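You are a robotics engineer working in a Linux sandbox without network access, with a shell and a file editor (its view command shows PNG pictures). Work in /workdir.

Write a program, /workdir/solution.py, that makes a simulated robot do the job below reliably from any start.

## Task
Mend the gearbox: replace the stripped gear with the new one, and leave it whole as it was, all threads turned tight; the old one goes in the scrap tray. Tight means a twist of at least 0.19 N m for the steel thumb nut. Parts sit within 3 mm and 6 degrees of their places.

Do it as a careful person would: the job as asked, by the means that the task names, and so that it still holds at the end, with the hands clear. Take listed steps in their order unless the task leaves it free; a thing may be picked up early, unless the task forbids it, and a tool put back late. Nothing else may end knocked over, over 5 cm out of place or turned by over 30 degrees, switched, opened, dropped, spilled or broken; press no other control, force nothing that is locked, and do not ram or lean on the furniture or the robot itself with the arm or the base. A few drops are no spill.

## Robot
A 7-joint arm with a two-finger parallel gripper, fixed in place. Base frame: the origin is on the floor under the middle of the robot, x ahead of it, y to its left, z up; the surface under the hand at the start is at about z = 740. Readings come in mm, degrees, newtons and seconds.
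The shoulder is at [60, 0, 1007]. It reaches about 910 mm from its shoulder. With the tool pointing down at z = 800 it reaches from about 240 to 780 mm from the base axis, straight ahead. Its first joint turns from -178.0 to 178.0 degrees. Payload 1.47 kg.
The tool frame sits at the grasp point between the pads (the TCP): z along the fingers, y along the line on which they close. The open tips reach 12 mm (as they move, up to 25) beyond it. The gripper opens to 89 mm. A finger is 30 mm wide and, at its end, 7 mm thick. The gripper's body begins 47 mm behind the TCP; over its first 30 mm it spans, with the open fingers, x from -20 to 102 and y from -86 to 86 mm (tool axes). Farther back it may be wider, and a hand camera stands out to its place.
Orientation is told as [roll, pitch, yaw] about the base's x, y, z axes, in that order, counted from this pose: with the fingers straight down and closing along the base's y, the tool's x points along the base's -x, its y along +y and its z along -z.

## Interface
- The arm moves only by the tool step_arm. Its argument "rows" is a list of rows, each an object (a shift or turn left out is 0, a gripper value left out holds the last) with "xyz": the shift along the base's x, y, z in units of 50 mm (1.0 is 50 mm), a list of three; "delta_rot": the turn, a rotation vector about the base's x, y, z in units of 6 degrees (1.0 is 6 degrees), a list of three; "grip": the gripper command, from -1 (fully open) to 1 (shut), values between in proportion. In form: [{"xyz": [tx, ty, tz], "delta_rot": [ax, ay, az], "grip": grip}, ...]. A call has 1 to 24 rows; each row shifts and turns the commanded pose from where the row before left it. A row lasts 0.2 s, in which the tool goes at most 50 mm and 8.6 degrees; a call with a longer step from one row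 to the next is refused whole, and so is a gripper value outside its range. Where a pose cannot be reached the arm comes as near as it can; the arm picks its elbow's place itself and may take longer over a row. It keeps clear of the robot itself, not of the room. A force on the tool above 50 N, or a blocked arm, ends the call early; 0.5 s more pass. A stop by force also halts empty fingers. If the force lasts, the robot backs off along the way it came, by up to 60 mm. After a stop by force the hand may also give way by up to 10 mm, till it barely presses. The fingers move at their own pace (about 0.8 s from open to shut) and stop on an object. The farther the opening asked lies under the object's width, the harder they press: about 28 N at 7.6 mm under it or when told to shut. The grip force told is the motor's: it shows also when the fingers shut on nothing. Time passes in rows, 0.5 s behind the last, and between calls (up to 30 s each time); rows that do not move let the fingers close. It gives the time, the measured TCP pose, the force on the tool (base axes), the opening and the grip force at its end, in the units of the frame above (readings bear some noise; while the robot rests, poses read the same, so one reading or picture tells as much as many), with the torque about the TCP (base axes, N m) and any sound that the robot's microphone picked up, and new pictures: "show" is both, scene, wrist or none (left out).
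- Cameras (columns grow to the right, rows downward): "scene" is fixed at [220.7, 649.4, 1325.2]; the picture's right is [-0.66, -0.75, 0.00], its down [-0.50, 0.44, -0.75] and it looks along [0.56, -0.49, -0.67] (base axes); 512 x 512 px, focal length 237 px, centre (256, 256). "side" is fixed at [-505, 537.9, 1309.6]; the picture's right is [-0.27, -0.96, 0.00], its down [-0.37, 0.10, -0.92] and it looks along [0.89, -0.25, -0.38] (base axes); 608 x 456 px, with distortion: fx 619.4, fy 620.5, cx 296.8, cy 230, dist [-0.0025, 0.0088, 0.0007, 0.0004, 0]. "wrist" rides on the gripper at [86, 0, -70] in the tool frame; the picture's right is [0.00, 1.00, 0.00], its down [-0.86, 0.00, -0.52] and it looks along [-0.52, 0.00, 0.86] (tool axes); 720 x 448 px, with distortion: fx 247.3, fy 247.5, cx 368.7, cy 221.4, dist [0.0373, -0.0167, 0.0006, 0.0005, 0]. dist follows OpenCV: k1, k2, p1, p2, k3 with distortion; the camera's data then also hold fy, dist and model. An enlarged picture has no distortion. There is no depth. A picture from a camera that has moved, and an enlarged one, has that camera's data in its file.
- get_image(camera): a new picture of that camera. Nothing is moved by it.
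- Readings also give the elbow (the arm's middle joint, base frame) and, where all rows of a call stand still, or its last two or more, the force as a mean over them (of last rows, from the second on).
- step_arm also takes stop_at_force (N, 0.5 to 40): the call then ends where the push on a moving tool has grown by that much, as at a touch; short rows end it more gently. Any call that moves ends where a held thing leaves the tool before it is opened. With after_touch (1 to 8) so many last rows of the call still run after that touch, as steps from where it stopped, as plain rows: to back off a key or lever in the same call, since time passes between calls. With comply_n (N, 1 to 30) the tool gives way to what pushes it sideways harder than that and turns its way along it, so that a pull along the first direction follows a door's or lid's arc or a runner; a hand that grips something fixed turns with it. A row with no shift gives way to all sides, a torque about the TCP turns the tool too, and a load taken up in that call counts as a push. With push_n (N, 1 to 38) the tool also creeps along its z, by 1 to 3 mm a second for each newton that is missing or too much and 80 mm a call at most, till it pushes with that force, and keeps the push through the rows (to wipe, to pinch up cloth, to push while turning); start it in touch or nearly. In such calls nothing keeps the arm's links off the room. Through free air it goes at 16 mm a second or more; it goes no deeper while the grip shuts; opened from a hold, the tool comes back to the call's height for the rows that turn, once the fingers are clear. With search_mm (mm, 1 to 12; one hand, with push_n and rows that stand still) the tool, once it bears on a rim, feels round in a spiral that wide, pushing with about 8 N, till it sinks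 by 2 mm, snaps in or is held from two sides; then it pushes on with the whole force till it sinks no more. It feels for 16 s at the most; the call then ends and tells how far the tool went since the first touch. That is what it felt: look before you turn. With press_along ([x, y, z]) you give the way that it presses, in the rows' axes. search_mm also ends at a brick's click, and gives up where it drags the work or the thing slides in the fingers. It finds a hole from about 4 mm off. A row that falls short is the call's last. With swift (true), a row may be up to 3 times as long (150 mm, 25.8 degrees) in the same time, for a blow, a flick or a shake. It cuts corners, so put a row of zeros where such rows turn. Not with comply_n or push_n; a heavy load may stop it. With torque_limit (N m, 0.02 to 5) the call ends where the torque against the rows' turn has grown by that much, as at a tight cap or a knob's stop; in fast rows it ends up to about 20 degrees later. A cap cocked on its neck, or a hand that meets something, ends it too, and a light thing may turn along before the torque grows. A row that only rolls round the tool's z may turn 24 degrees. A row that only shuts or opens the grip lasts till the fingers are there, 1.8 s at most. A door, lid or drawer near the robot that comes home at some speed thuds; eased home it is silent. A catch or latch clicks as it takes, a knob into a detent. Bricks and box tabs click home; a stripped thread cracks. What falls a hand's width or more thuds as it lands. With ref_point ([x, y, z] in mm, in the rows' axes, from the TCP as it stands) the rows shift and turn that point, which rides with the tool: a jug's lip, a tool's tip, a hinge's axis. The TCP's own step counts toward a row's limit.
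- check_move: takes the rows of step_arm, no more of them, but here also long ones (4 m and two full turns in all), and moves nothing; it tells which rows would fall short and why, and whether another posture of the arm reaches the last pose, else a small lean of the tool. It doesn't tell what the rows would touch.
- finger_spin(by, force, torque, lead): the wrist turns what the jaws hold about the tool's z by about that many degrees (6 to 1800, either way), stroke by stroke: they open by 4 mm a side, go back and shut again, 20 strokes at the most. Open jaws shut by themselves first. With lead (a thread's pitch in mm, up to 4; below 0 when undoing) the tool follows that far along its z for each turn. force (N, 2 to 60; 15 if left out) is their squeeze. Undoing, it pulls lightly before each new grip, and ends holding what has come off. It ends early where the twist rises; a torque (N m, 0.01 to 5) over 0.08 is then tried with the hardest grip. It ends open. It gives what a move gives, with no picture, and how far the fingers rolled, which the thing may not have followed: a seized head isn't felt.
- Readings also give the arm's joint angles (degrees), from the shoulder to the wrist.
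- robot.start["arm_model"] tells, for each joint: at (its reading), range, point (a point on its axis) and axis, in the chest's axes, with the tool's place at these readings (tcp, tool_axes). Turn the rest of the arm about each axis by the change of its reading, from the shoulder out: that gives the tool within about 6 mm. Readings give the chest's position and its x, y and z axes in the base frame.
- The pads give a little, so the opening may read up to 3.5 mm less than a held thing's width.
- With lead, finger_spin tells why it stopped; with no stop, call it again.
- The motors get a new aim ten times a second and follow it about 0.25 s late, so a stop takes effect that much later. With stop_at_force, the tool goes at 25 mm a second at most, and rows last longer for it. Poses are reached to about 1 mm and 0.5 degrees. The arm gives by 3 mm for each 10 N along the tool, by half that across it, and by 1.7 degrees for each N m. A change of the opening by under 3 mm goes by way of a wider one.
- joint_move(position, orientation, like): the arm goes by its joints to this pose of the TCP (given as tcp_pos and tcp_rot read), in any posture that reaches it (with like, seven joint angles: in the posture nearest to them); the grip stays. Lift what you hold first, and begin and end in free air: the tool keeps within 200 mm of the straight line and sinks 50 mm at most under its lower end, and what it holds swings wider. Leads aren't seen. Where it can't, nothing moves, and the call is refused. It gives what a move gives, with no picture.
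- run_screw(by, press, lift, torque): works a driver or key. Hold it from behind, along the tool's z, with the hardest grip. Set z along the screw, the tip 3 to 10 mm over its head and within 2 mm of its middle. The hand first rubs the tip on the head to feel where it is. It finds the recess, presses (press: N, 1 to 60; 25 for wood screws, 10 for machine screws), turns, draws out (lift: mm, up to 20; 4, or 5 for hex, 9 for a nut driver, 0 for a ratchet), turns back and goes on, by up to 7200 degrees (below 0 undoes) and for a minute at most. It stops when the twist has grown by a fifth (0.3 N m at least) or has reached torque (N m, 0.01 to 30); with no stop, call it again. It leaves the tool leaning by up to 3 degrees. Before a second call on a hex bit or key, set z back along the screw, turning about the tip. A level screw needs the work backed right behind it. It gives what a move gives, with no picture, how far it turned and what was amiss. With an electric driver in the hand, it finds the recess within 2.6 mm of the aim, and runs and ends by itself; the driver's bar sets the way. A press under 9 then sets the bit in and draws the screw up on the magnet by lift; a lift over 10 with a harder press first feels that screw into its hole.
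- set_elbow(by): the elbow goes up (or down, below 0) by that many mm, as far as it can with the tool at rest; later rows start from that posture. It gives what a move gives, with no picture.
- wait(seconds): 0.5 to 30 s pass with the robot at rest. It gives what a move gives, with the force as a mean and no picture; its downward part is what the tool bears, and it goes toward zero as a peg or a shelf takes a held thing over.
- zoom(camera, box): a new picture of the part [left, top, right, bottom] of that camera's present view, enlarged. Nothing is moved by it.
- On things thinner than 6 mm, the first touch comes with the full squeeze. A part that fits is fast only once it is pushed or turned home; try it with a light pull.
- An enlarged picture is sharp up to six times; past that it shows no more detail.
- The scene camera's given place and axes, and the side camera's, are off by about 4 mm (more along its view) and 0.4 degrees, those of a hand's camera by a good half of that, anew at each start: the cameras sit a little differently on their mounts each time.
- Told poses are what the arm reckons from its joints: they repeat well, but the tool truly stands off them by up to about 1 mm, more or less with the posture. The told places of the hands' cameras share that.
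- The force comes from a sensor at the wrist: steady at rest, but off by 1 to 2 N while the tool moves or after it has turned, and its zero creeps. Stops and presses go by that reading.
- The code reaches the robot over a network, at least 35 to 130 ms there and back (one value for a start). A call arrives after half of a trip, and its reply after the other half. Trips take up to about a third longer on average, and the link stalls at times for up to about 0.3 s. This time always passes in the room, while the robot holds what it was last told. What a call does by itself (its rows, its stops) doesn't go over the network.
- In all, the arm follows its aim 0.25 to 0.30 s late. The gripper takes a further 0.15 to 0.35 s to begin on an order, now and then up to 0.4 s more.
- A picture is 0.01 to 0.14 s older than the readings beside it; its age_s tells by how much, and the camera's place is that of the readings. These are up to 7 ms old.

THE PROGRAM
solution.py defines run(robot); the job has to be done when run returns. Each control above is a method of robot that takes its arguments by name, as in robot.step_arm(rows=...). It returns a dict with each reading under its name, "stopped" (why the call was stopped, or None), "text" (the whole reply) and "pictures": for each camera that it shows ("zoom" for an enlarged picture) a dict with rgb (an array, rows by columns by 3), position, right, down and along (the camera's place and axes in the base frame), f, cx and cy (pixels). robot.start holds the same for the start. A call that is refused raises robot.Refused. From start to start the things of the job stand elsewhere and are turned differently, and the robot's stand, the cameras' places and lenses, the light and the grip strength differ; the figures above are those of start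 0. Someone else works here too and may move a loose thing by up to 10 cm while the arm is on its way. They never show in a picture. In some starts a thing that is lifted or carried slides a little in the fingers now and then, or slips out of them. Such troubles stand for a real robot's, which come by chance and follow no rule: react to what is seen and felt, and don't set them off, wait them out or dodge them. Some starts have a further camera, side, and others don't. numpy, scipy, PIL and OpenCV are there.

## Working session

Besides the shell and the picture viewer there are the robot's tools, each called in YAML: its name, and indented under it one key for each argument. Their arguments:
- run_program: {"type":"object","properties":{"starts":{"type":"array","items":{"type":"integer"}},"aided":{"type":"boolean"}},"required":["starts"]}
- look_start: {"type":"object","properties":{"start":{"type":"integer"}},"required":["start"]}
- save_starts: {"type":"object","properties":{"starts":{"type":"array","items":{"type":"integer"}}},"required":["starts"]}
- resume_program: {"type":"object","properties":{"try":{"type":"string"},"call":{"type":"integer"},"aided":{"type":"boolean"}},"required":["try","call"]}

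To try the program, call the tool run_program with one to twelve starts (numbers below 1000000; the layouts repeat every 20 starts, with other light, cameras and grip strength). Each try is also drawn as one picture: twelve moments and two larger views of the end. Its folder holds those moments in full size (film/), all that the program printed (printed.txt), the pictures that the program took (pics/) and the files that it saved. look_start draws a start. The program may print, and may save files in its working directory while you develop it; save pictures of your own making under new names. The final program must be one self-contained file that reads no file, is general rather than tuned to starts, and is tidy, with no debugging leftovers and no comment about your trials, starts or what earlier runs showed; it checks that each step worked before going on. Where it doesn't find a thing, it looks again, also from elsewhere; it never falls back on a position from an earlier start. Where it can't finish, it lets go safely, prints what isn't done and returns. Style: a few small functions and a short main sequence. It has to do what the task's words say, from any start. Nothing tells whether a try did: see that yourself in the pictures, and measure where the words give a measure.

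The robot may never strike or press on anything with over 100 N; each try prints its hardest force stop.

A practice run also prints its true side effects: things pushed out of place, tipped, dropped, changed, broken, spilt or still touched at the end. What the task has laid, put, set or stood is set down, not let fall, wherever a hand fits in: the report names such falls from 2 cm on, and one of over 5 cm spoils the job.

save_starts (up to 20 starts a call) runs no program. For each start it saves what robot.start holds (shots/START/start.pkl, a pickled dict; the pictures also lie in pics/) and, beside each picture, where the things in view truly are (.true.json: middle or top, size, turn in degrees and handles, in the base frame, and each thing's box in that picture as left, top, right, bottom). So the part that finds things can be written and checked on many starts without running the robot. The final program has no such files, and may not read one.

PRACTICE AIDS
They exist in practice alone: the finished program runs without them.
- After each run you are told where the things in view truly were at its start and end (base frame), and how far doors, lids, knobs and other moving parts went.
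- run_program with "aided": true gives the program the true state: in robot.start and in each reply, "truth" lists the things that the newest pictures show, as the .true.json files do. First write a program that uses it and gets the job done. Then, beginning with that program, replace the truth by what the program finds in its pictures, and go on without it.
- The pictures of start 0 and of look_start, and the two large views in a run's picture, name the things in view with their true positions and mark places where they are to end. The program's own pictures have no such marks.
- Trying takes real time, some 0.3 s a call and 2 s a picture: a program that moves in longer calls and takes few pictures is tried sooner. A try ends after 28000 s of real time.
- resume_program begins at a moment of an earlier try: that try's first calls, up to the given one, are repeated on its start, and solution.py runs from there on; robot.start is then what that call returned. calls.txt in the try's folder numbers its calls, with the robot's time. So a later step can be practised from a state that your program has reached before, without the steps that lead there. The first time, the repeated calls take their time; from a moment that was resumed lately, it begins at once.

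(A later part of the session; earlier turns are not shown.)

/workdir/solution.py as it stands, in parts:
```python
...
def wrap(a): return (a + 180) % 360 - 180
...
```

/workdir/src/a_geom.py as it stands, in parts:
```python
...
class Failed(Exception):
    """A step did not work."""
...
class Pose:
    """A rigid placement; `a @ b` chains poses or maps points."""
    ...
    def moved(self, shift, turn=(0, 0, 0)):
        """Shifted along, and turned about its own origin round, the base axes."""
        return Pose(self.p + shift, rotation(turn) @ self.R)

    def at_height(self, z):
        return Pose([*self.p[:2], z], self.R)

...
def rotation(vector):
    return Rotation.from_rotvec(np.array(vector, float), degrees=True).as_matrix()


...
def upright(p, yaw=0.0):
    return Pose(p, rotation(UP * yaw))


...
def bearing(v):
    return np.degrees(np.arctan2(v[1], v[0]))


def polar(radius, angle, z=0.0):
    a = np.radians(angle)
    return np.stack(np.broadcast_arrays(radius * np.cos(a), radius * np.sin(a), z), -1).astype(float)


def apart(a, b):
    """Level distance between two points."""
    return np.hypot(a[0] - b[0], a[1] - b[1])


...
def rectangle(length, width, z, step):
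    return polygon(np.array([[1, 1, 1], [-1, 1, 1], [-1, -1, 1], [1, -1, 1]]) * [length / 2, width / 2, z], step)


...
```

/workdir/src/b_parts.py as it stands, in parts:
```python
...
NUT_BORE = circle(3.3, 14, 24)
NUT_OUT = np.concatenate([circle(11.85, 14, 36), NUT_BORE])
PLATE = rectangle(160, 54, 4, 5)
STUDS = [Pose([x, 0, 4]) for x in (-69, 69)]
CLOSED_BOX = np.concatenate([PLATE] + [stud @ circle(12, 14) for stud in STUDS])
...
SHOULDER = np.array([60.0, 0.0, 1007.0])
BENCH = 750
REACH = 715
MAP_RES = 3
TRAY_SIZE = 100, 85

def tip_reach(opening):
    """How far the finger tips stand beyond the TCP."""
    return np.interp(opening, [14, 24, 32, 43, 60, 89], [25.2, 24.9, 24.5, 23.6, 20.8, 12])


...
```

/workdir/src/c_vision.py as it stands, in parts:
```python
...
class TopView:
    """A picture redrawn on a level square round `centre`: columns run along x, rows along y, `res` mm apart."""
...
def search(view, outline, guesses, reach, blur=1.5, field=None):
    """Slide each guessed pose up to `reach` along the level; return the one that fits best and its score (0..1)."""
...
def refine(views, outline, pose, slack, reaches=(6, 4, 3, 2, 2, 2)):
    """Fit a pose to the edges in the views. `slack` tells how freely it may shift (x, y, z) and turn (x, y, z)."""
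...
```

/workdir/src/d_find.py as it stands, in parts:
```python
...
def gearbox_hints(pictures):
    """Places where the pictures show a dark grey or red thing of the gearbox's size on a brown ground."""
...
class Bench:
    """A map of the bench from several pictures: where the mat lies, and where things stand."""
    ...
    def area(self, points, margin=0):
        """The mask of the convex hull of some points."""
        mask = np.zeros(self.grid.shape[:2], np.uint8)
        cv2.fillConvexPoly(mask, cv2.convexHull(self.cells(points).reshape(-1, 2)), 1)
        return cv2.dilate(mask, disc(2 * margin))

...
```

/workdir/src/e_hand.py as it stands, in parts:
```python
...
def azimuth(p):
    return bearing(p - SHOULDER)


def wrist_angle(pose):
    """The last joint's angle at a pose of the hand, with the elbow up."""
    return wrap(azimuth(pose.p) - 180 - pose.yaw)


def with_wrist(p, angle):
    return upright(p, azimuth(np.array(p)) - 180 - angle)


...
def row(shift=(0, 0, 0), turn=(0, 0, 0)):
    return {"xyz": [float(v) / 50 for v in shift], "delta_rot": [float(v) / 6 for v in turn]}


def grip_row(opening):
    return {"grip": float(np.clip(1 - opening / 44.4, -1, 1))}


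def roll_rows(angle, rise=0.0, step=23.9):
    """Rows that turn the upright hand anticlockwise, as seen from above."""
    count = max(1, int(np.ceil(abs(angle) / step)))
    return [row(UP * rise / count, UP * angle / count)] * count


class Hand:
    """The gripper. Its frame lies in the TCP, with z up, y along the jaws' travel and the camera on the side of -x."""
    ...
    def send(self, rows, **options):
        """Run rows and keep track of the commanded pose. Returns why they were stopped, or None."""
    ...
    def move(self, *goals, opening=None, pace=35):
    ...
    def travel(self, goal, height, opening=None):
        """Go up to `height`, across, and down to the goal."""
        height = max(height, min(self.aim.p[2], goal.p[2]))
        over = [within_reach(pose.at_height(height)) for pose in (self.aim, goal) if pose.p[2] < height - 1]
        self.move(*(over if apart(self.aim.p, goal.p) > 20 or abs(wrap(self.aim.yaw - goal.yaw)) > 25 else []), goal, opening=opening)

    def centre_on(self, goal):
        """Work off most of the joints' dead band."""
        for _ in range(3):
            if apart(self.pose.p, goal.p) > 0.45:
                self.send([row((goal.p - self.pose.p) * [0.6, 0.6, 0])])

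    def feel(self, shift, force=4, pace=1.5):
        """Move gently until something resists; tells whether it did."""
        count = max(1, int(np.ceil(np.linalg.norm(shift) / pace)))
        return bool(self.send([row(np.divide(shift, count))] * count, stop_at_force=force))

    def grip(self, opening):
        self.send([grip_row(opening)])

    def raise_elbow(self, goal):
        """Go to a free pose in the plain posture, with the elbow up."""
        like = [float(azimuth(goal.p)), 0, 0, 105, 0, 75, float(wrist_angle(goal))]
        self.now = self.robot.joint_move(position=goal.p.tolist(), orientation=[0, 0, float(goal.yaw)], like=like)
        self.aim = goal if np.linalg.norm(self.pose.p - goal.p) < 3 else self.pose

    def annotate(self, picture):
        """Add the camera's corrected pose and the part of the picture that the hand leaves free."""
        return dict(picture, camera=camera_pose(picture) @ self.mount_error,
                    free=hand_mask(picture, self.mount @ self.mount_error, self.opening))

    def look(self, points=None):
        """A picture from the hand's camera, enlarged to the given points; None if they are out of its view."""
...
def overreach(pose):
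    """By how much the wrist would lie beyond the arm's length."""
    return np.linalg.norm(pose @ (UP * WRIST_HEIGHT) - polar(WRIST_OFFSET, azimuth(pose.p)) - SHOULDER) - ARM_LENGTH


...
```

```bash
cd /workdir; python3 - <<'E'
s=open('src/e_hand.py').read()
s=s.replace('''    return np.linalg.norm(pose @ (UP * WRIST_HEIGHT) - polar(WRIST_OFFSET, azimuth(pose.p)) - SHOULDER) - ARM_LENGTH''','''    back = np.cross(pose.R[:, 2], polar(WRIST_OFFSET, azimuth(pose.p) + 90))
    return np.linalg.norm(pose @ (UP * WRIST_HEIGHT) + back - SHOULDER) - ARM_LENGTH''')
open('src/e_hand.py','w').write(s)
s=open('src/b_parts.py').read()
s=s.replace("BENCH = 750\n","BENCH = 750\nWRIST_HEIGHT, WRIST_OFFSET, ARM_LENGTH = 247, 76, 643\nCAMERA_PRINT = np.array([[-105, 0, 0], [-85, 20, 0], [-85, -20, 0], [-50, 0, 0], [0, 55, 0], [0, -55, 0]])\n")
open('src/b_parts.py','w').write(s)
E
cat >> src/d_find.py <<'E'

    def room(self, blocked, points):
        """For each set of points, its least distance from the blocked cells."""
        cells = self.cells(points)
        distance = cv2.distanceTransform((blocked == 0).astype(np.uint8), cv2.DIST_L2, 5) * MAP_RES
        return distance[cells[..., 1], cells[..., 0]].min(-1)

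    def reserve(self, footprint, start):
        """Claim a free place on the mat, close to the hand's pose `start`, and return the pose of its middle."""
        places = self.grid[::3, ::3][self.mat[::3, ::3] > 0]
        radius = np.linalg.norm((places - SHOULDER)[:, :2], axis=1)
        effort = 0.03 * np.linalg.norm((places - start.p)[:, :2], axis=1) + 0.3 * abs(radius - np.clip(radius, 300, 660))
        options = []
        for turn in range(-90, 91, 10):
            R = rotation(UP * (start.yaw + turn))
            wrist = wrap(bearing((places - SHOULDER).T) - 180 - start.yaw - turn)
            score = (np.minimum(self.room(self.taken | (self.mat == 0), places[:, None] + footprint @ R.T), 25)
                     + 0.4 * np.minimum(self.room(self.tall, places[:, None] + CAMERA_PRINT @ R.T), 30)
                     - effort - 0.02 * abs(turn) - np.maximum(abs(wrist) - 145, 0))
            options.append((score.max(), Pose(places[score.argmax()], R)))
        place = max(options, key=lambda option: option[0])[1]
        self.taken |= self.area(place @ footprint)
        return place
E
cat > src/f_job.py <<'E'
def around(p, half):
    return np.array(p) + rectangle(2 * half, 2 * half, 0, half)[:, 0]


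def fit_nut(picture, guess, reach):
    view = TopView(picture, guess @ (14 * UP), reach + 18, 0.2)
    pose, _ = search(view, NUT_OUT, [guess], reach, 2)
    _, score = refine([view], NUT_OUT, pose, [2, 2, 3, 0, 0, 0])
    return refine([view], NUT_BORE, pose, [2, 2, 0, 0, 0, 0], (4, 3, 2, 2))[0], score


def fit_closed_box(picture, near):
    view = TopView(picture, [*near[:2], BENCH + 62], 260, 1.5)
    pose, _ = search(view, CLOSED_BOX, [upright([*near[:2], BENCH + 56], yaw) for yaw in range(0, 180, 2)], 150)
    return refine([view], CLOSED_BOX, pose, [3, 3, 5, 0, 0, 3], (3, 2, 2))


def look_round(hand, points=None):
    """Four pictures, a quarter turn of the wrist apart."""
    pictures, turn = [hand.look(points)], np.sign(hand.wrist) * 90
    for _ in range(3):
        hand.send(roll_rows(turn) + [row()])
        pictures.append(hand.look(points))
    return pictures


def calibrate(hand, cover):
    """Find how the camera sits on its mount, and the cover's exact pose, by seeing the nuts from all sides."""
    hand.move(with_wrist(cover @ (85 * UP), np.sign(hand.wrist) * 135), opening=89)
    sights = []
    for picture in look_round(hand, [around(cover @ stud @ (14 * UP), 20) for stud in STUDS]):
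        for stud in STUDS:
            nut, score = fit_nut(picture, cover @ stud, 12)
            if score > 0.45:
                sights.append((picture["camera"], picture["camera"].inv() @ (nut @ (14 * UP)), stud @ (14 * UP)))
    if len(sights) < 6:
        raise Failed("the thumb nuts do not show")

    def unpack(x):
        return Pose(hand.mount.R.T @ [x[0], x[1], 0], rotation(x[2:5])), cover.moved(x[5:8], UP * x[8])

    def misses(x):
        error, pose = unpack(x)
        off = [np.cross((camera @ error).inv() @ (pose @ top), ray / np.linalg.norm(ray)) for camera, ray, top in sights]
        return np.concatenate([np.ravel(off) / 0.15, x[:2] / 2.5, x[2:5] / 0.2])

    o = least_squares(misses, np.zeros(9), loss="soft_l1", f_scale=2)
    log('calib', o.x, len(sights), o.fun.std() * .15)
    error, cover = unpack(o.x)
    hand.move(Pose(cover @ ((18 + 25 + 9) * UP), hand.aim.R), opening=0)
    if not hand.feel(-18 * UP):
        raise Failed("the cover is not where it shows")
    lift = hand.pose.p[2] - tip_reach(0) - (cover.p[2] + 18)
    log('touch', lift, cover.p[2] + lift)
    hand.mount_error = error.moved(hand.mount.R.T @ UP * lift)
    hand.move(hand.aim.moved(25 * UP))
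    return cover.moved(UP * lift)


def unscrew(hand, seat):
    hand.travel(with_wrist(seat @ (60 * UP), 145), seat.p[2] + 60, opening=38)
    nut, score = fit_nut(hand.look(around(seat @ (14 * UP), 20)), seat, 6); log('nut', nut.p - seat.p, score)
    goal = with_wrist(seat @ (27.5 * UP), 145)
    hand.move(goal, pace=12); hand.centre_on(goal)
    for stroke in range(14):
        hand.send([grip_row(0)] + roll_rows(286, 0.8))
        if stroke >= 5:
            z = hand.aim.p[2]
            if not hand.feel(5 * UP, 4, 1):
                return
            hand.send([row(UP * (z - hand.aim.p[2]))])
        hand.send([grip_row(33)] + roll_rows(-286))
    raise Failed("a nut does not come off")


def park(hand, place, below, opening, height):
    hand.move(hand.aim.at_height(height)); keep('held', hand.look(around(hand.pose @ (-20 * UP), 25 if below < 30 else 90)))
    hand.travel(place.moved(UP * (below + 34)), height); keep('held', hand.look(around(hand.pose @ (-20 * UP), 25 if below < 30 else 90)))
    hand.feel(-29 * UP, 4, 5) or hand.feel(-20 * UP)
    hand.grip(opening)
    hand.move(hand.aim.moved(40 * UP)); keep('parked', hand.look(around(place.p, 30 if below < 30 else 90)))


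def run(robot):
    hand = Hand(robot)
    pictures = dict(robot.start["pictures"], wrist=hand.annotate(hand.lens))
    hint = gearbox_hints(pictures.values())[0]
    hand.raise_elbow(with_wrist([*hint[:2], BENCH + 300], 135))
    hand.grip(44)
    pictures = look_round(hand); keep('over', pictures)
    cover, score = fit_closed_box(pictures[-1], hint); log(hint, cover.p, score)
    hand.send(roll_rows(-270))
    cover = calibrate(hand, cover)
    bench = Bench(pictures, cover @ (-55 * UP))
    cover = min((cover, cover.moved(0, UP * 180)), key=lambda pose: abs(wrist_angle(pose)))
    log('cover', cover.p, cover.yaw); keep('cover', cover); keep('err', hand.mount_error)
    cplace = bench.reserve(rectangle(160, 54, 0, 14)[:, 0], cover)
    for stud in STUDS:
        seat = cover @ stud
        unscrew(hand, seat)
        place = bench.reserve(rectangle(30, 60, 0, 14)[:, 0], hand.aim); keep('place', place)
        park(hand, place, 27.5, 38, seat.p[2] + 55)
    hand.travel(cover.moved(70 * UP), cover.p[2] + 70, opening=34); keep('coveron', hand.look(cover @ PLATE))
    goal = cover.moved(31.7 * UP)
    hand.move(goal, pace=12); hand.centre_on(goal); hand.grip(0); keep('covergrip', hand.look(cover @ PLATE))
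    hand.feel(15 * UP, 12, 3); keep('place', cplace)
    park(hand, cplace, 31.7, 34, cover.p[2] + 65)
    hand.travel(cover.moved(60 * UP), cover.p[2] + 60, opening=89); keep('open', hand.look(cover @ PLATE - 10 * UP))
    hand.move(with_wrist(cover.p + 60 * UP, 0)); keep('open', hand.look(cover @ PLATE - 10 * UP))
    keep('bench', bench)
E
cat > src/z_dev.py <<'E'


# ---- development harness
import pickle as _pk
np.set_printoptions(precision=2, suppress=True, linewidth=200)
_K = {}
def log(*a):
    with open('log.txt', 'a') as f: print('   ', *[round(float(x), 2) if isinstance(x, (float, np.floating)) else x for x in a], file=f)
def _plain(x):
    if type(x).__name__ in ('Pose', 'Bench', 'Part', 'Job'): return {'_cls': type(x).__name__, **_plain({k: v for k, v in x.__dict__.items() if k != 'hand'})}
    if isinstance(x, dict): return {k: _plain(v) for k, v in x.items()}
    if isinstance(x, list): return [_plain(v) for v in x]
    return x
def keep(k, v): _K.setdefault(k, []).append(_plain(v))
class _Spy:
    def __init__(s, r): s._r = r; s.start = r.start; s.Refused = r.Refused; s.n = 0
    def __getattr__(s, name):
        def call(**k):
            rep = getattr(s._r, name)(**k); s.n += 1
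            with open('log.txt', 'a') as f:
                if 'tcp_pos' in rep:
                    extra = [l[:110] for l in rep['text'].split('\n') if not l.startswith(('t:', 'tcp_', 'ft_', 'mom', 'grip', 'finger_f', 'joint', 'elbow', 'chest', 'mean f'))]
                    extra = [e.replace('the force on the tool changed by as much as was asked; the commanded pose now lies on the ', 'F ')[:22] if 'changed by as much as was asked; the comm' in e else e for e in extra]
                    print(s.n, 't%.0f' % rep['t'], *rep['tcp_pos'], '|', *rep['tcp_rot'], 'F', *rep['ft_force'], 'Mz', rep['moment'][2], 'w', rep['gripper_width'], 'q7', round(rep['joint angles'][6]), *[f'{a}={b}' for a, b in k.items() if a not in ('rows', 'position', 'like', 'orientation')], *extra, file=f)
            return rep
        return call
_run = run
def run(robot):
    try: _run(_Spy(robot))
    finally: _pk.dump(_K, open('data.pkl', 'wb'))
E
cat > build.sh <<'E'
#!/bin/bash
# build.sh [dev]
cd /workdir; python3 - "$@" <<'P'
import glob,sys
fs=sorted(glob.glob('src/[a-y]_*.py'))
s='\n\n\n'.join(open(f).read().strip() for f in fs)+'\n'
if 'dev' in sys.argv: s+=open('src/z_dev.py').read()
open('solution.py','w').write(s); compile(s,'solution.py','exec')
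P
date
E
chmod +x build.sh; ./build.sh dev
```

```text
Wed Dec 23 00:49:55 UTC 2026
```

run_program:
  starts: [3]

```text
start 3: the program ran to its end; ended at 237 s after 116 calls; force stops 0; side effects: none; picture: runs/006_start3/film.png
truly, at the start (base frame, mm): gearbox housing middle [447.0, 269.0, 784.0], turned -73.0 degrees; brass pinion middle [429.0, 310.0, 796.0], turned -73.0 degrees; large gear middle [451.0, 236.0, 796.0], turned -73.0 degrees; new gear middle [530.0, 138.0, 759.0], turned 15.0 degrees; gear cover middle [442.0, 267.0, 815.0], turned -73.0 degrees; steel thumb nut middle [422.0, 334.0, 817.0], turned -73.0 degrees; steel thumb nut middle [462.0, 201.0, 817.0], turned -73.0 degrees; stripped gear middle [439.0, 279.0, 796.0], turned -73.0 degrees; scrap top [351.0, 432.0, 755.0], turned -46.0 degrees; scrap tray middle [351.0, 432.0, 765.0], turned -46.0 degrees; brown work mat middle [453.0, 246.0, 745.0], turned -46.0 degrees
truly, at the end (base frame, mm): gearbox housing middle [447.0, 269.0, 784.0], turned -74.0 degrees; brass pinion middle [429.0, 309.0, 796.0], turned -74.0 degrees; large gear middle [450.0, 235.0, 796.0], turned -74.0 degrees; new gear middle [531.0, 138.0, 759.0], turned 15.0 degrees; gear cover middle [602.0, 175.0, 760.0], turned -54.0 degrees; steel thumb nut middle [338.0, 292.0, 758.0], turned 57.0 degrees; steel thumb nut middle [484.0, 90.0, 758.0], turned 117.0 degrees; stripped gear middle [439.0, 278.0, 796.0], turned -74.0 degrees; scrap top [351.0, 432.0, 755.0], turned -46.0 degrees; brown work mat middle [453.0, 246.0, 745.0], turned -46.0 degrees; scrap tray middle [351.0, 432.0, 765.0], turned -46.0 degrees; gearbox leaflet middle [684.0, 448.0, 873.0], turned -62.0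 degrees
```

```bash
cd /workdir; cat $(ls -d runs/* | tail -1)/log.txt | cut -c1-150
```

```text
1 t6 450.2 239.8 1050.1 | -0.1 0.0 76.3 F 0.0 0.3 0.1 Mz 0.0 w 88.8 q7 135
2 t8 450.3 239.7 1050.2 | -0.1 0.0 76.7 F 0.2 0.0 0.2 Mz 0.0 w 44.1 q7 135
4 t10 450.2 240.0 1050.1 | 0.0 -0.1 166.5 F 0.6 0.3 0.4 Mz -0.01 w 44.1 q7 45
6 t11 450.3 240.0 1049.9 | 0.0 -0.1 -103.4 F 0.3 0.0 0.2 Mz 0.0 w 44.1 q7 -45
8 t13 450.3 240.0 1050.1 | 0.1 0.0 -13.4 F 0.0 -0.2 0.3 Mz 0.01 w 44.1 q7 -135
    [450. 240. 790.] [437.75 271.07 806.4 ] 0.81
10 t17 450.0 239.4 1050.0 | -0.1 -0.2 76.6 F 0.2 0.1 -0.2 Mz -0.02 w 44.1 q7 134
11 t18 437.7 271.3 891.5 | -0.1 0.0 80.7 F 0.1 0.0 0.3 Mz -0.01 w 88.5 q7 136
13 t20 437.6 271.3 891.8 | 0.0 -0.1 170.8 F 0.5 0.3 0.5 Mz 0.0 w 88.5 q7 46
15 t22 438.5 271.1 891.1 | 0.0 -0.1 -99.4 F 0.2 0.1 0.3 Mz 0.0 w 88.5 q7 -43
17 t24 437.7 270.8 891.4 | 0.1 0.0 -9.3 F 0.1 -0.2 0.2 Mz 0.0 w 88.5 q7 -133
    calib [ 3.74 -2.28 -0.19 -0.12 -0.05  3.75 -3.84  1.29  0.06] 8 0.11
19 t26 441.1 267.5 859.3 | 0.0 0.1 -9.3 F 0.1 0.0 0.4 Mz 0.01 w 0.0 q7 -132
20 t29 441.5 267.3 848.2 | 0.0 0.1 -9.3 F -0.4 0.2 0.3 Mz 0.0 w 0.0 q7 -132 stop_at_force=4 stopped in row 10: F r
    touch -2.69 805.0
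21 t30 441.1 266.9 873.8 | 0.0 0.1 -9.3 F -0.1 0.2 -0.2 Mz 0.0 w 0.0 q7 -133
    cover [441.5  267.22 805.  ] -73.29
22 t36 426.9 312.8 871.0 | -0.3 0.0 163.2 F -0.1 0.1 0.2 Mz 0.0 w 38.1 q7 59
23 t39 421.1 333.7 869.7 | -0.1 0.0 77.6 F 0.2 0.3 0.1 Mz -0.01 w 38.1 q7 146
    nut [-0.22  0.06  0.  ] 0.8
25 t41 420.9 333.4 837.0 | -0.1 0.0 77.7 F -0.1 0.1 0.0 Mz -0.02 w 38.1 q7 147
26 t42 421.0 333.5 837.2 | -0.1 0.0 77.7 F -0.1 0.1 0.0 Mz -0.01 w 38.1 q7 147
27 t42 421.0 333.5 837.2 | -0.1 0.0 77.7 F -0.1 0.1 0.1 Mz -0.02 w 38.1 q7 147
28 t43 422.1 333.1 837.3 | -0.1 0.0 77.7 F 0.1 0.2 0.0 Mz -0.02 w 38.1 q7 146
29 t47 421.3 333.4 838.1 | 0.0 0.2 4.0 F -2.4 0.5 -0.6 Mz 0.03 w 24.3 q7 -128
30 t50 421.9 333.3 838.4 | 0.1 -0.1 77.5 F 0.2 0.1 -0.2 Mz -0.01 w 33.3 q7 146
31 t54 421.6 333.4 839.3 | 0.2 -0.2 3.6 F -1.2 -0.2 -0.2 Mz -0.02 w 24.3 q7 -127
32 t58 422.5 333.0 839.8 | -0.1 -0.1 77.6 F 0.1 -0.2 0.0 Mz -0.01 w 33.3 q7 146
33 t62 421.3 333.2 840.8 | 0.0 0.2 3.8 F -2.5 0.3 -0.2 Mz 0.03 w 24.9 q7 -129
34 t66 422.2 333.6 841.1 | 0.2 -0.1 77.3 F -0.4 0.1 -0.5 Mz 0.0 w 32.7 q7 146
35 t69 422.0 333.5 841.6 | 0.1 -0.2 3.6 F -0.4 0.2 -0.4 Mz -0.01 w 24.9 q7 -128
36 t73 421.8 334.0 842.5 | -0.2 -0.1 77.3 F -0.1 0.6 0.4 Mz -0.02 w 32.7 q7 147
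37 t77 422.0 333.5 843.3 | -0.1 0.1 3.6 F -0.6 -0.2 -0.4 Mz -0.02 w 24.9 q7 -129
38 t80 422.1 333.0 843.4 | 0.1 -0.2 77.4 F 0.2 0.1 -0.3 Mz 0.0 w 32.7 q7 146
39 t84 421.4 333.3 844.3 | 0.1 -0.1 3.7 F -1.0 -0.1 -0.1 Mz -0.02 w 24.9 q7 -129
40 t85 421.4 333.3 844.3 | 0.0 -0.1 3.6 F -1.0 0.2 -0.7 Mz 0.03 w 24.9 q7 -129 stop_at_force=4 stopped in row 3: F ro
41 t86 421.4 333.3 844.3 | 0.0 -0.1 3.7 F -4.5 -1.7 6.2 Mz -0.01 w 24.9 q7 -129
42 t90 422.3 333.2 841.1 | 0.2 0.1 77.4 F -0.1 -0.2 0.4 Mz -0.01 w 32.7 q7 146
43 t94 421.6 333.5 842.3 | 0.0 -0.2 3.6 F 0.0 -0.1 -0.1 Mz -0.03 w 24.9 q7 -129
44 t95 421.6 333.5 842.3 | 0.0 -0.2 3.6 F -0.2 -0.1 -0.2 Mz 0.0 w 24.9 q7 -129 stop_at_force=4 stopped in row 3: F ro
45 t96 421.6 333.5 842.3 | 0.0 -0.2 3.6 F -0.1 -0.1 0.3 Mz 0.0 w 24.9 q7 -129
46 t100 421.2 333.2 842.0 | 0.0 0.0 77.3 F -0.1 -0.1 0.1 Mz -0.01 w 32.7 q7 146
47 t103 421.9 333.4 843.1 | -0.2 0.0 3.7 F -0.3 0.0 -0.2 Mz 0.0 w 24.9 q7 -130
48 t105 422.0 333.5 848.3 | -0.2 -0.1 3.5 F -0.2 0.3 -0.4 Mz 0.0 w 24.9 q7 -130 stop_at_force=4
49 t106 421.6 332.8 864.5 | -0.3 0.0 3.5 F -0.3 0.5 -0.4 Mz 0.0 w 24.9 q7 -131
51 t108 338.3 291.7 811.9 | 0.1 0.1 3.6 F -0.1 0.2 -0.1 Mz 0.01 w 24.9 q7 -133
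53 t110 338.4 291.6 783.1 | 0.1 0.1 3.6 F 0.2 0.1 -0.3 Mz 0.01 w 24.9 q7 -127 stop_at_force=4
54 t112 338.4 291.7 778.0 | 0.1 0.1 3.6 F -0.2 0.0 0.2 Mz 0.0 w 24.9 q7 -126 stop_at_force=4 stopped in row 6: F ro
55 t113 338.4 291.7 778.0 | 0.1 0.1 3.6 F -0.1 -0.1 0.2 Mz 0.0 w 37.5 q7 -126
56 t114 338.3 291.5 818.1 | 0.1 0.1 3.6 F 0.1 0.1 0.0 Mz -0.02 w 37.5 q7 -135
58 t120 409.5 238.7 868.8 | -0.1 -0.1 -171.3 F 0.3 0.2 0.2 Mz -0.01 w 37.5 q7 25
59 t124 460.2 200.3 868.7 | -0.1 0.0 61.6 F 0.3 -0.3 0.2 Mz -0.01 w 37.5 q7 148
    nut [-0.15  0.37  0.  ] 0.93
61 t125 460.1 200.7 836.4 | 0.0 0.0 61.6 F 0.2 -0.2 0.4 Mz -0.01 w 37.5 q7 151
62 t126 460.9 200.2 836.8 | -0.1 0.0 61.6 F 0.3 0.0 0.4 Mz -0.01 w 37.5 q7 151
63 t127 461.2 201.1 836.7 | 0.0 0.0 61.6 F 0.1 0.1 0.5 Mz -0.02 w 37.5 q7 151
64 t130 461.1 201.4 837.3 | 0.0 0.0 -12.6 F 0.5 -0.2 -1.8 Mz -0.02 w 24.0 q7 -114
65 t134 461.6 201.1 837.9 | 0.0 -0.2 61.3 F 0.1 -0.2 0.3 Mz 0.0 w 32.7 q7 150
66 t138 461.3 201.2 838.7 | -0.1 -0.2 -12.6 F -0.1 -0.4 0.5 Mz 0.02 w 23.7 q7 -115
67 t142 461.0 201.2 838.9 | -0.2 -0.2 61.3 F 0.6 -0.3 0.6 Mz -0.02 w 32.7 q7 151
68 t145 461.5 201.1 839.9 | 0.1 -0.2 -12.5 F -0.2 -0.2 -0.6 Mz 0.01 w 24.0 q7 -116
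69 t149 461.2 201.1 840.4 | -0.2 -0.3 61.1 F 0.3 0.1 0.2 Mz -0.01 w 32.7 q7 150
70 t152 461.2 201.1 841.1 | 0.0 0.1 -12.3 F 0.1 -0.2 -0.7 Mz 0.02 w 24.0 q7 -117
71 t156 461.2 201.3 842.1 | -0.1 -0.1 61.4 F 0.2 -0.3 0.0 Mz -0.01 w 33.3 q7 150
72 t160 461.4 200.9 841.9 | -0.1 0.1 -12.5 F 0.2 0.1 0.1 Mz 0.01 w 24.0 q7 -118
73 t164 461.2 201.2 842.4 | 0.0 -0.1 61.6 F 0.1 -0.3 0.0 Mz -0.01 w 33.3 q7 150
74 t167 461.0 201.0 843.5 | 0.0 0.0 -12.4 F -0.7 0.2 -0.3 Mz 0.0 w 24.0 q7 -119
75 t168 461.0 201.0 843.5 | 0.0 -0.1 -12.6 F -0.3 -0.2 -0.4 Mz 0.0 w 24.0 q7 -119 stop_at_force=4 stopped in row 3: F ro
76 t169 461.0 201.0 843.5 | 0.0 0.0 -12.6 F -2.2 -1.8 5.3 Mz -0.03 w 24.0 q7 -119
77 t173 461.3 201.8 841.2 | 0.0 -0.2 61.2 F 0.0 0.4 0.3 Mz -0.01 w 33.3 q7 150
78 t177 461.4 200.8 842.2 | -0.2 -0.2 -12.5 F 1.9 -0.9 -3.4 Mz -0.01 w 24.0 q7 -120
79 t179 461.1 200.6 842.1 | -0.2 -0.1 -12.7 F 0.1 -1.6 -3.2 Mz 0.01 w 24.0 q7 -120 stop_at_force=4 stopped in row 5: F ro
80 t180 461.1 200.6 842.1 | -0.2 -0.1 -12.7 F 0.3 -1.4 -2.6 Mz 0.0 w 24.0 q7 -120
81 t183 461.5 201.0 842.6 | -0.1 -0.2 61.4 F 0.1 0.0 0.3 Mz 0.0 w 32.7 q7 149
82 t187 461.3 200.9 844.8 | -0.1 -0.2 -12.6 F -0.3 -1.2 -0.3 Mz -0.01 w 24.0 q7 -122
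83 t189 461.1 201.1 848.7 | -0.1 -0.2 -12.8 F 0.1 0.0 -0.5 Mz 0.0 w 24.0 q7 -122 stop_at_force=4
84 t190 461.1 200.5 864.4 | 0.0 0.3 -12.4 F 0.0 0.3 -0.4 Mz -0.01 w 24.0 q7 -125
86 t195 475.5 132.2 866.3 | -0.2 0.1 158.0 F 0.6 0.4 0.0 Mz -0.02 w 24.0 q7 42
87 t199 483.4 91.9 812.2 | 0.1 -0.1 47.9 F 0.3 0.1 -0.1 Mz -0.01 w 24.0 q7 154
89 t201 483.6 90.9 783.4 | 0.2 -0.1 47.9 F 0.0 -0.3 -0.2 Mz -0.01 w 24.0 q7 158 stop_at_force=4
90 t203 484.5 91.1 778.4 | 0.1 -0.1 47.9 F -0.4 0.0 0.3 Mz 0.0 w 24.0 q7 159 stop_at_force=4 stopped in row 7: F ro
91 t205 484.5 91.1 778.4 | 0.1 -0.1 47.9 F -0.2 0.1 -0.1 Mz 0.0 w 38.1 q7 159
92 t206 483.5 91.3 818.1 | 0.1 -0.1 47.9 F 0.2 0.1 -0.3 Mz 0.01 w 38.1 q7 152
94 t211 453.0 221.6 874.9 | -0.1 0.1 -137.1 F 0.0 0.2 0.2 Mz -0.01 w 33.9 q7 -8
95 t214 441.9 267.9 875.0 | 0.0 0.1 -73.7 F 0.1 -0.1 0.2 Mz 0.0 w 33.9 q7 -57
97 t216 441.4 268.3 836.1 | -0.1 0.1 -73.7 F 0.3 -0.1 0.1 Mz 0.0 w 33.9 q7 -53
98 t216 442.3 267.5 836.1 | 0.0 0.1 -73.7 F 0.1 0.2 0.1 Mz 0.0 w 33.9 q7 -53
99 t217 442.2 267.5 836.1 | 0.0 0.1 -73.7 F 0.0 0.3 0.0 Mz -0.01 w 33.9 q7 -53
100 t218 440.8 267.2 835.9 | 0.0 0.1 -73.7 F 0.1 0.1 0.1 Mz 0.0 w 33.9 q7 -53
101 t220 440.8 267.3 835.9 | 0.0 0.1 -73.7 F 0.1 0.0 0.0 Mz -0.01 w 14.1 q7 -53
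103 t221 441.0 266.8 851.6 | 0.0 0.1 -73.7 F 0.0 -0.1 -0.7 Mz 0.01 w 14.1 q7 -55 stop_at_force=12
104 t222 440.6 267.1 869.9 | 0.0 0.1 -73.7 F 0.2 0.3 -0.5 Mz 0.01 w 14.1 q7 -57
106 t225 600.6 175.1 815.3 | -0.2 0.0 -53.7 F 0.0 -0.1 -0.6 Mz 0.01 w 14.1 q7 -84
108 t227 600.8 175.7 786.4 | -0.2 0.1 -53.7 F 0.1 -0.2 -0.3 Mz 0.0 w 14.1 q7 -83 stop_at_force=4
109 t229 601.3 175.4 781.1 | -0.1 0.1 -53.7 F 0.3 0.1 0.1 Mz 0.03 w 14.1 q7 -83 stop_at_force=4 stopped in row 7: F ro
110 t230 601.2 175.3 781.1 | -0.1 0.1 -53.7 F -0.1 -0.1 -0.1 Mz 0.0 w 33.9 q7 -83
111 t231 600.4 175.3 820.7 | -0.1 0.1 -53.7 F 0.0 0.3 -0.4 Mz 0.0 w 33.9 q7 -85
113 t234 442.0 268.0 864.7 | -0.2 0.0 -73.4 F 0.3 0.0 -0.5 Mz -0.01 w 88.8 q7 -57
115 t236 441.7 268.0 865.2 | -0.4 0.0 -145.3 F 0.3 0.3 -0.1 Mz -0.01 w 88.8 q7 9
```

```bash
cd /workdir && ls && ls runs runs/006_start3 runs/006_start3/pics && cat build.sh && cat src/a_geom.py src/b_parts.py
```

```text
base.py
build.sh
dev.py
mont.py
my
pics
runs
shots
solution.py
src
start0
t1.py
t2.py
t3.py
t4.py
t4b.py
t5.py
t6.py
t7.py
tools_truth.py
vis.py
runs:
002_start9
003_start9
004_start9
005_start0
005_start1
005_start13
005_start17
005_start19
005_start2
005_start3
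005_start4
005_start5
005_start6
005_start7
005_start8
006_start3

runs/006_start3:
calls.txt
data.pkl
film
film.png
log.txt
pics
printed.txt
solution.py

runs/006_start3/pics:
000_scene.json
000_scene.png
000_side.json
000_side.png
000_wrist.json
000_wrist.png
004_wrist.json
004_wrist.png
006_wrist.json
006_wrist.png
009_wrist.json
009_wrist.png
011_wrist.json
011_wrist.png
015_zoom.json
015_zoom.png
017_zoom.json
017_zoom.png
020_zoom.json
020_zoom.png
022_zoom.json
022_zoom.png
030_zoom.json
030_zoom.png
066_zoom.json
066_zoom.png
068_zoom.json
068_zoom.png
074_zoom.json
074_zoom.png
078_zoom.json
078_zoom.png
110_zoom.json
110_zoom.png
114_zoom.json
114_zoom.png
120_zoom.json
120_zoom.png
123_zoom.json
123_zoom.png
130_zoom.json
130_zoom.png
133_zoom.json
133_zoom.png
135_zoom.json
135_zoom.png
141_zoom.json
141_zoom.png
143_zoom.json
143_zoom.png
145_zoom.json
145_zoom.png
#!/bin/bash
# build.sh [dev]
cd /workdir; python3 - "$@" <<'P'
import glob,sys
fs=sorted(glob.glob('src/[a-y]_*.py'))
s='\n\n\n'.join(open(f).read().strip() for f in fs)+'\n'
if 'dev' in sys.argv: s+=open('src/z_dev.py').read()
open('solution.py','w').write(s); compile(s,'solution.py','exec')
P
date
"""Replace the stripped gear of the gearbox.

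The thumb nuts and the cover are taken off and parked on the mat, the old gear is laid in the scrap tray, the new one
is meshed in, and cover and nuts go back on. Parts are located by fitting their outlines to the hand camera's pictures.
Lengths are in mm, angles in degrees. A part's frame lies in the middle of its underside, with z up.
"""
from collections import namedtuple

import cv2
import numpy as np
from scipy.optimize import least_squares
from scipy.spatial.transform import Rotation

UP = np.array([0.0, 0.0, 1.0])


class Failed(Exception):
    """A step did not work."""


# ---------------------------------------------------------------- geometry

class Pose:
    """A rigid placement; `a @ b` chains poses or maps points."""

    def __init__(self, p=(0, 0, 0), R=np.eye(3)):
        self.p, self.R = np.array(p, float), np.array(R, float)

    def __matmul__(self, other):
        if isinstance(other, Pose):
            return Pose(self @ other.p, self.R @ other.R)
        return np.asarray(other, float) @ self.R.T + self.p

    def inv(self):
        return Pose(-self.p @ self.R, self.R.T)

    def moved(self, shift, turn=(0, 0, 0)):
        """Shifted along, and turned about its own origin round, the base axes."""
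        return Pose(self.p + shift, rotation(turn) @ self.R)

    def at_height(self, z):
        return Pose([*self.p[:2], z], self.R)

    @property
    def yaw(self):
        return bearing(self.R[:, 0])

    @property
    def tilt(self):
        return np.degrees(np.arccos(np.clip(self.R[2, 2], -1, 1)))


def rotation(vector):
    return Rotation.from_rotvec(np.array(vector, float), degrees=True).as_matrix()


def turn_between(a, b):
    return Rotation.from_matrix(b.R @ a.R.T).as_rotvec(degrees=True)


def upright(p, yaw=0.0):
    return Pose(p, rotation(UP * yaw))


def wrap(angle, period=360):
    return (angle + period / 2) % period - period / 2


def bearing(v):
    return np.degrees(np.arctan2(v[1], v[0]))


def polar(radius, angle, z=0.0):
    a = np.radians(angle)
    return np.stack(np.broadcast_arrays(radius * np.cos(a), radius * np.sin(a), z), -1).astype(float)


def apart(a, b):
    """Level distance between two points."""
    return np.hypot(a[0] - b[0], a[1] - b[1])


# An outline is an array of short straight edges, each given by its two ends.

def polygon(corners, step):
    edges = []
    for a, b in zip(corners, np.roll(corners, -1, 0)):
        line = np.linspace(a, b, max(1, round(np.linalg.norm(b - a) / step)) + 1)
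        edges += zip(line, line[1:])
    return np.array(edges)


def circle(radius, z, count=24):
    return polygon(polar(radius, np.arange(count) * 360 / count, z), np.inf)


def rectangle(length, width, z, step):
    return polygon(np.array([[1, 1, 1], [-1, 1, 1], [-1, -1, 1], [1, -1, 1]]) * [length / 2, width / 2, z], step)


def toothed(count, profile, z, step):
    """A wheel's rim from the (radius, angle) corners of one tooth."""
    return polygon(np.array([polar(r, a + i * 360 / count, z) for i in range(count) for r, a in profile]), step)
# ---------------------------------------------------------------- the parts and the hand

def gear_rim(count):
    flank = [(count + rise, np.degrees(half / (count + rise))) for rise, half in ((-2.3, 1.57), (-0.44, 1.6), (1.86, 0.65))]
    return toothed(count, [(r, -a) for r, a in flank] + flank[::-1], 8, 2.5)


GEAR_BORE = circle(2.7, 17, 20)
GEAR_OUT = np.concatenate([gear_rim(20), circle(7.1, 17), GEAR_BORE])
NUT_BORE = circle(3.3, 14, 24)
NUT_OUT = np.concatenate([circle(11.85, 14, 36), NUT_BORE])
PLATE = rectangle(160, 54, 4, 5)
STUDS = [Pose([x, 0, 4]) for x in (-69, 69)]
CLOSED_BOX = np.concatenate([PLATE] + [stud @ circle(12, 14) for stud in STUDS])
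MAT_SIZE = 560, 245
SHOULDER = np.array([60.0, 0.0, 1007.0])
BENCH = 750
WRIST_HEIGHT, WRIST_OFFSET, ARM_LENGTH = 247, 76, 643
CAMERA_PRINT = np.array([[-105, 0, 0], [-85, 20, 0], [-85, -20, 0], [-50, 0, 0], [0, 55, 0], [0, -55, 0]])
REACH = 715
MAP_RES = 3
TRAY_SIZE = 100, 85


def tip_reach(opening):
    """How far the finger tips stand beyond the TCP."""
    return np.interp(opening, [14, 24, 32, 43, 60, 89], [25.2, 24.9, 24.5, 23.6, 20.8, 12])


def hand_mask(picture, mount, opening):
    """1 for the pixels that the hand leaves free."""
    free = np.ones(picture["rgb"].shape[:2], np.uint8)
    inner, tip = opening / 2 - 3, -tip_reach(opening) - 3
    finger = [(x, y, z) for x in (-18, 18) for y, z in ((inner, tip), (inner + 14, tip), (inner, 47), (90, 47))]
    body = [(x, y, 45) for x in (-30, 20) for y in (-70, 70)]
    for corners in (finger, np.multiply(finger, [1, -1, 1]), body):
        cv2.fillConvexPoly(free, cv2.convexHull(pixels(picture, mount, corners).astype(np.int32)), 0)
    return free
```

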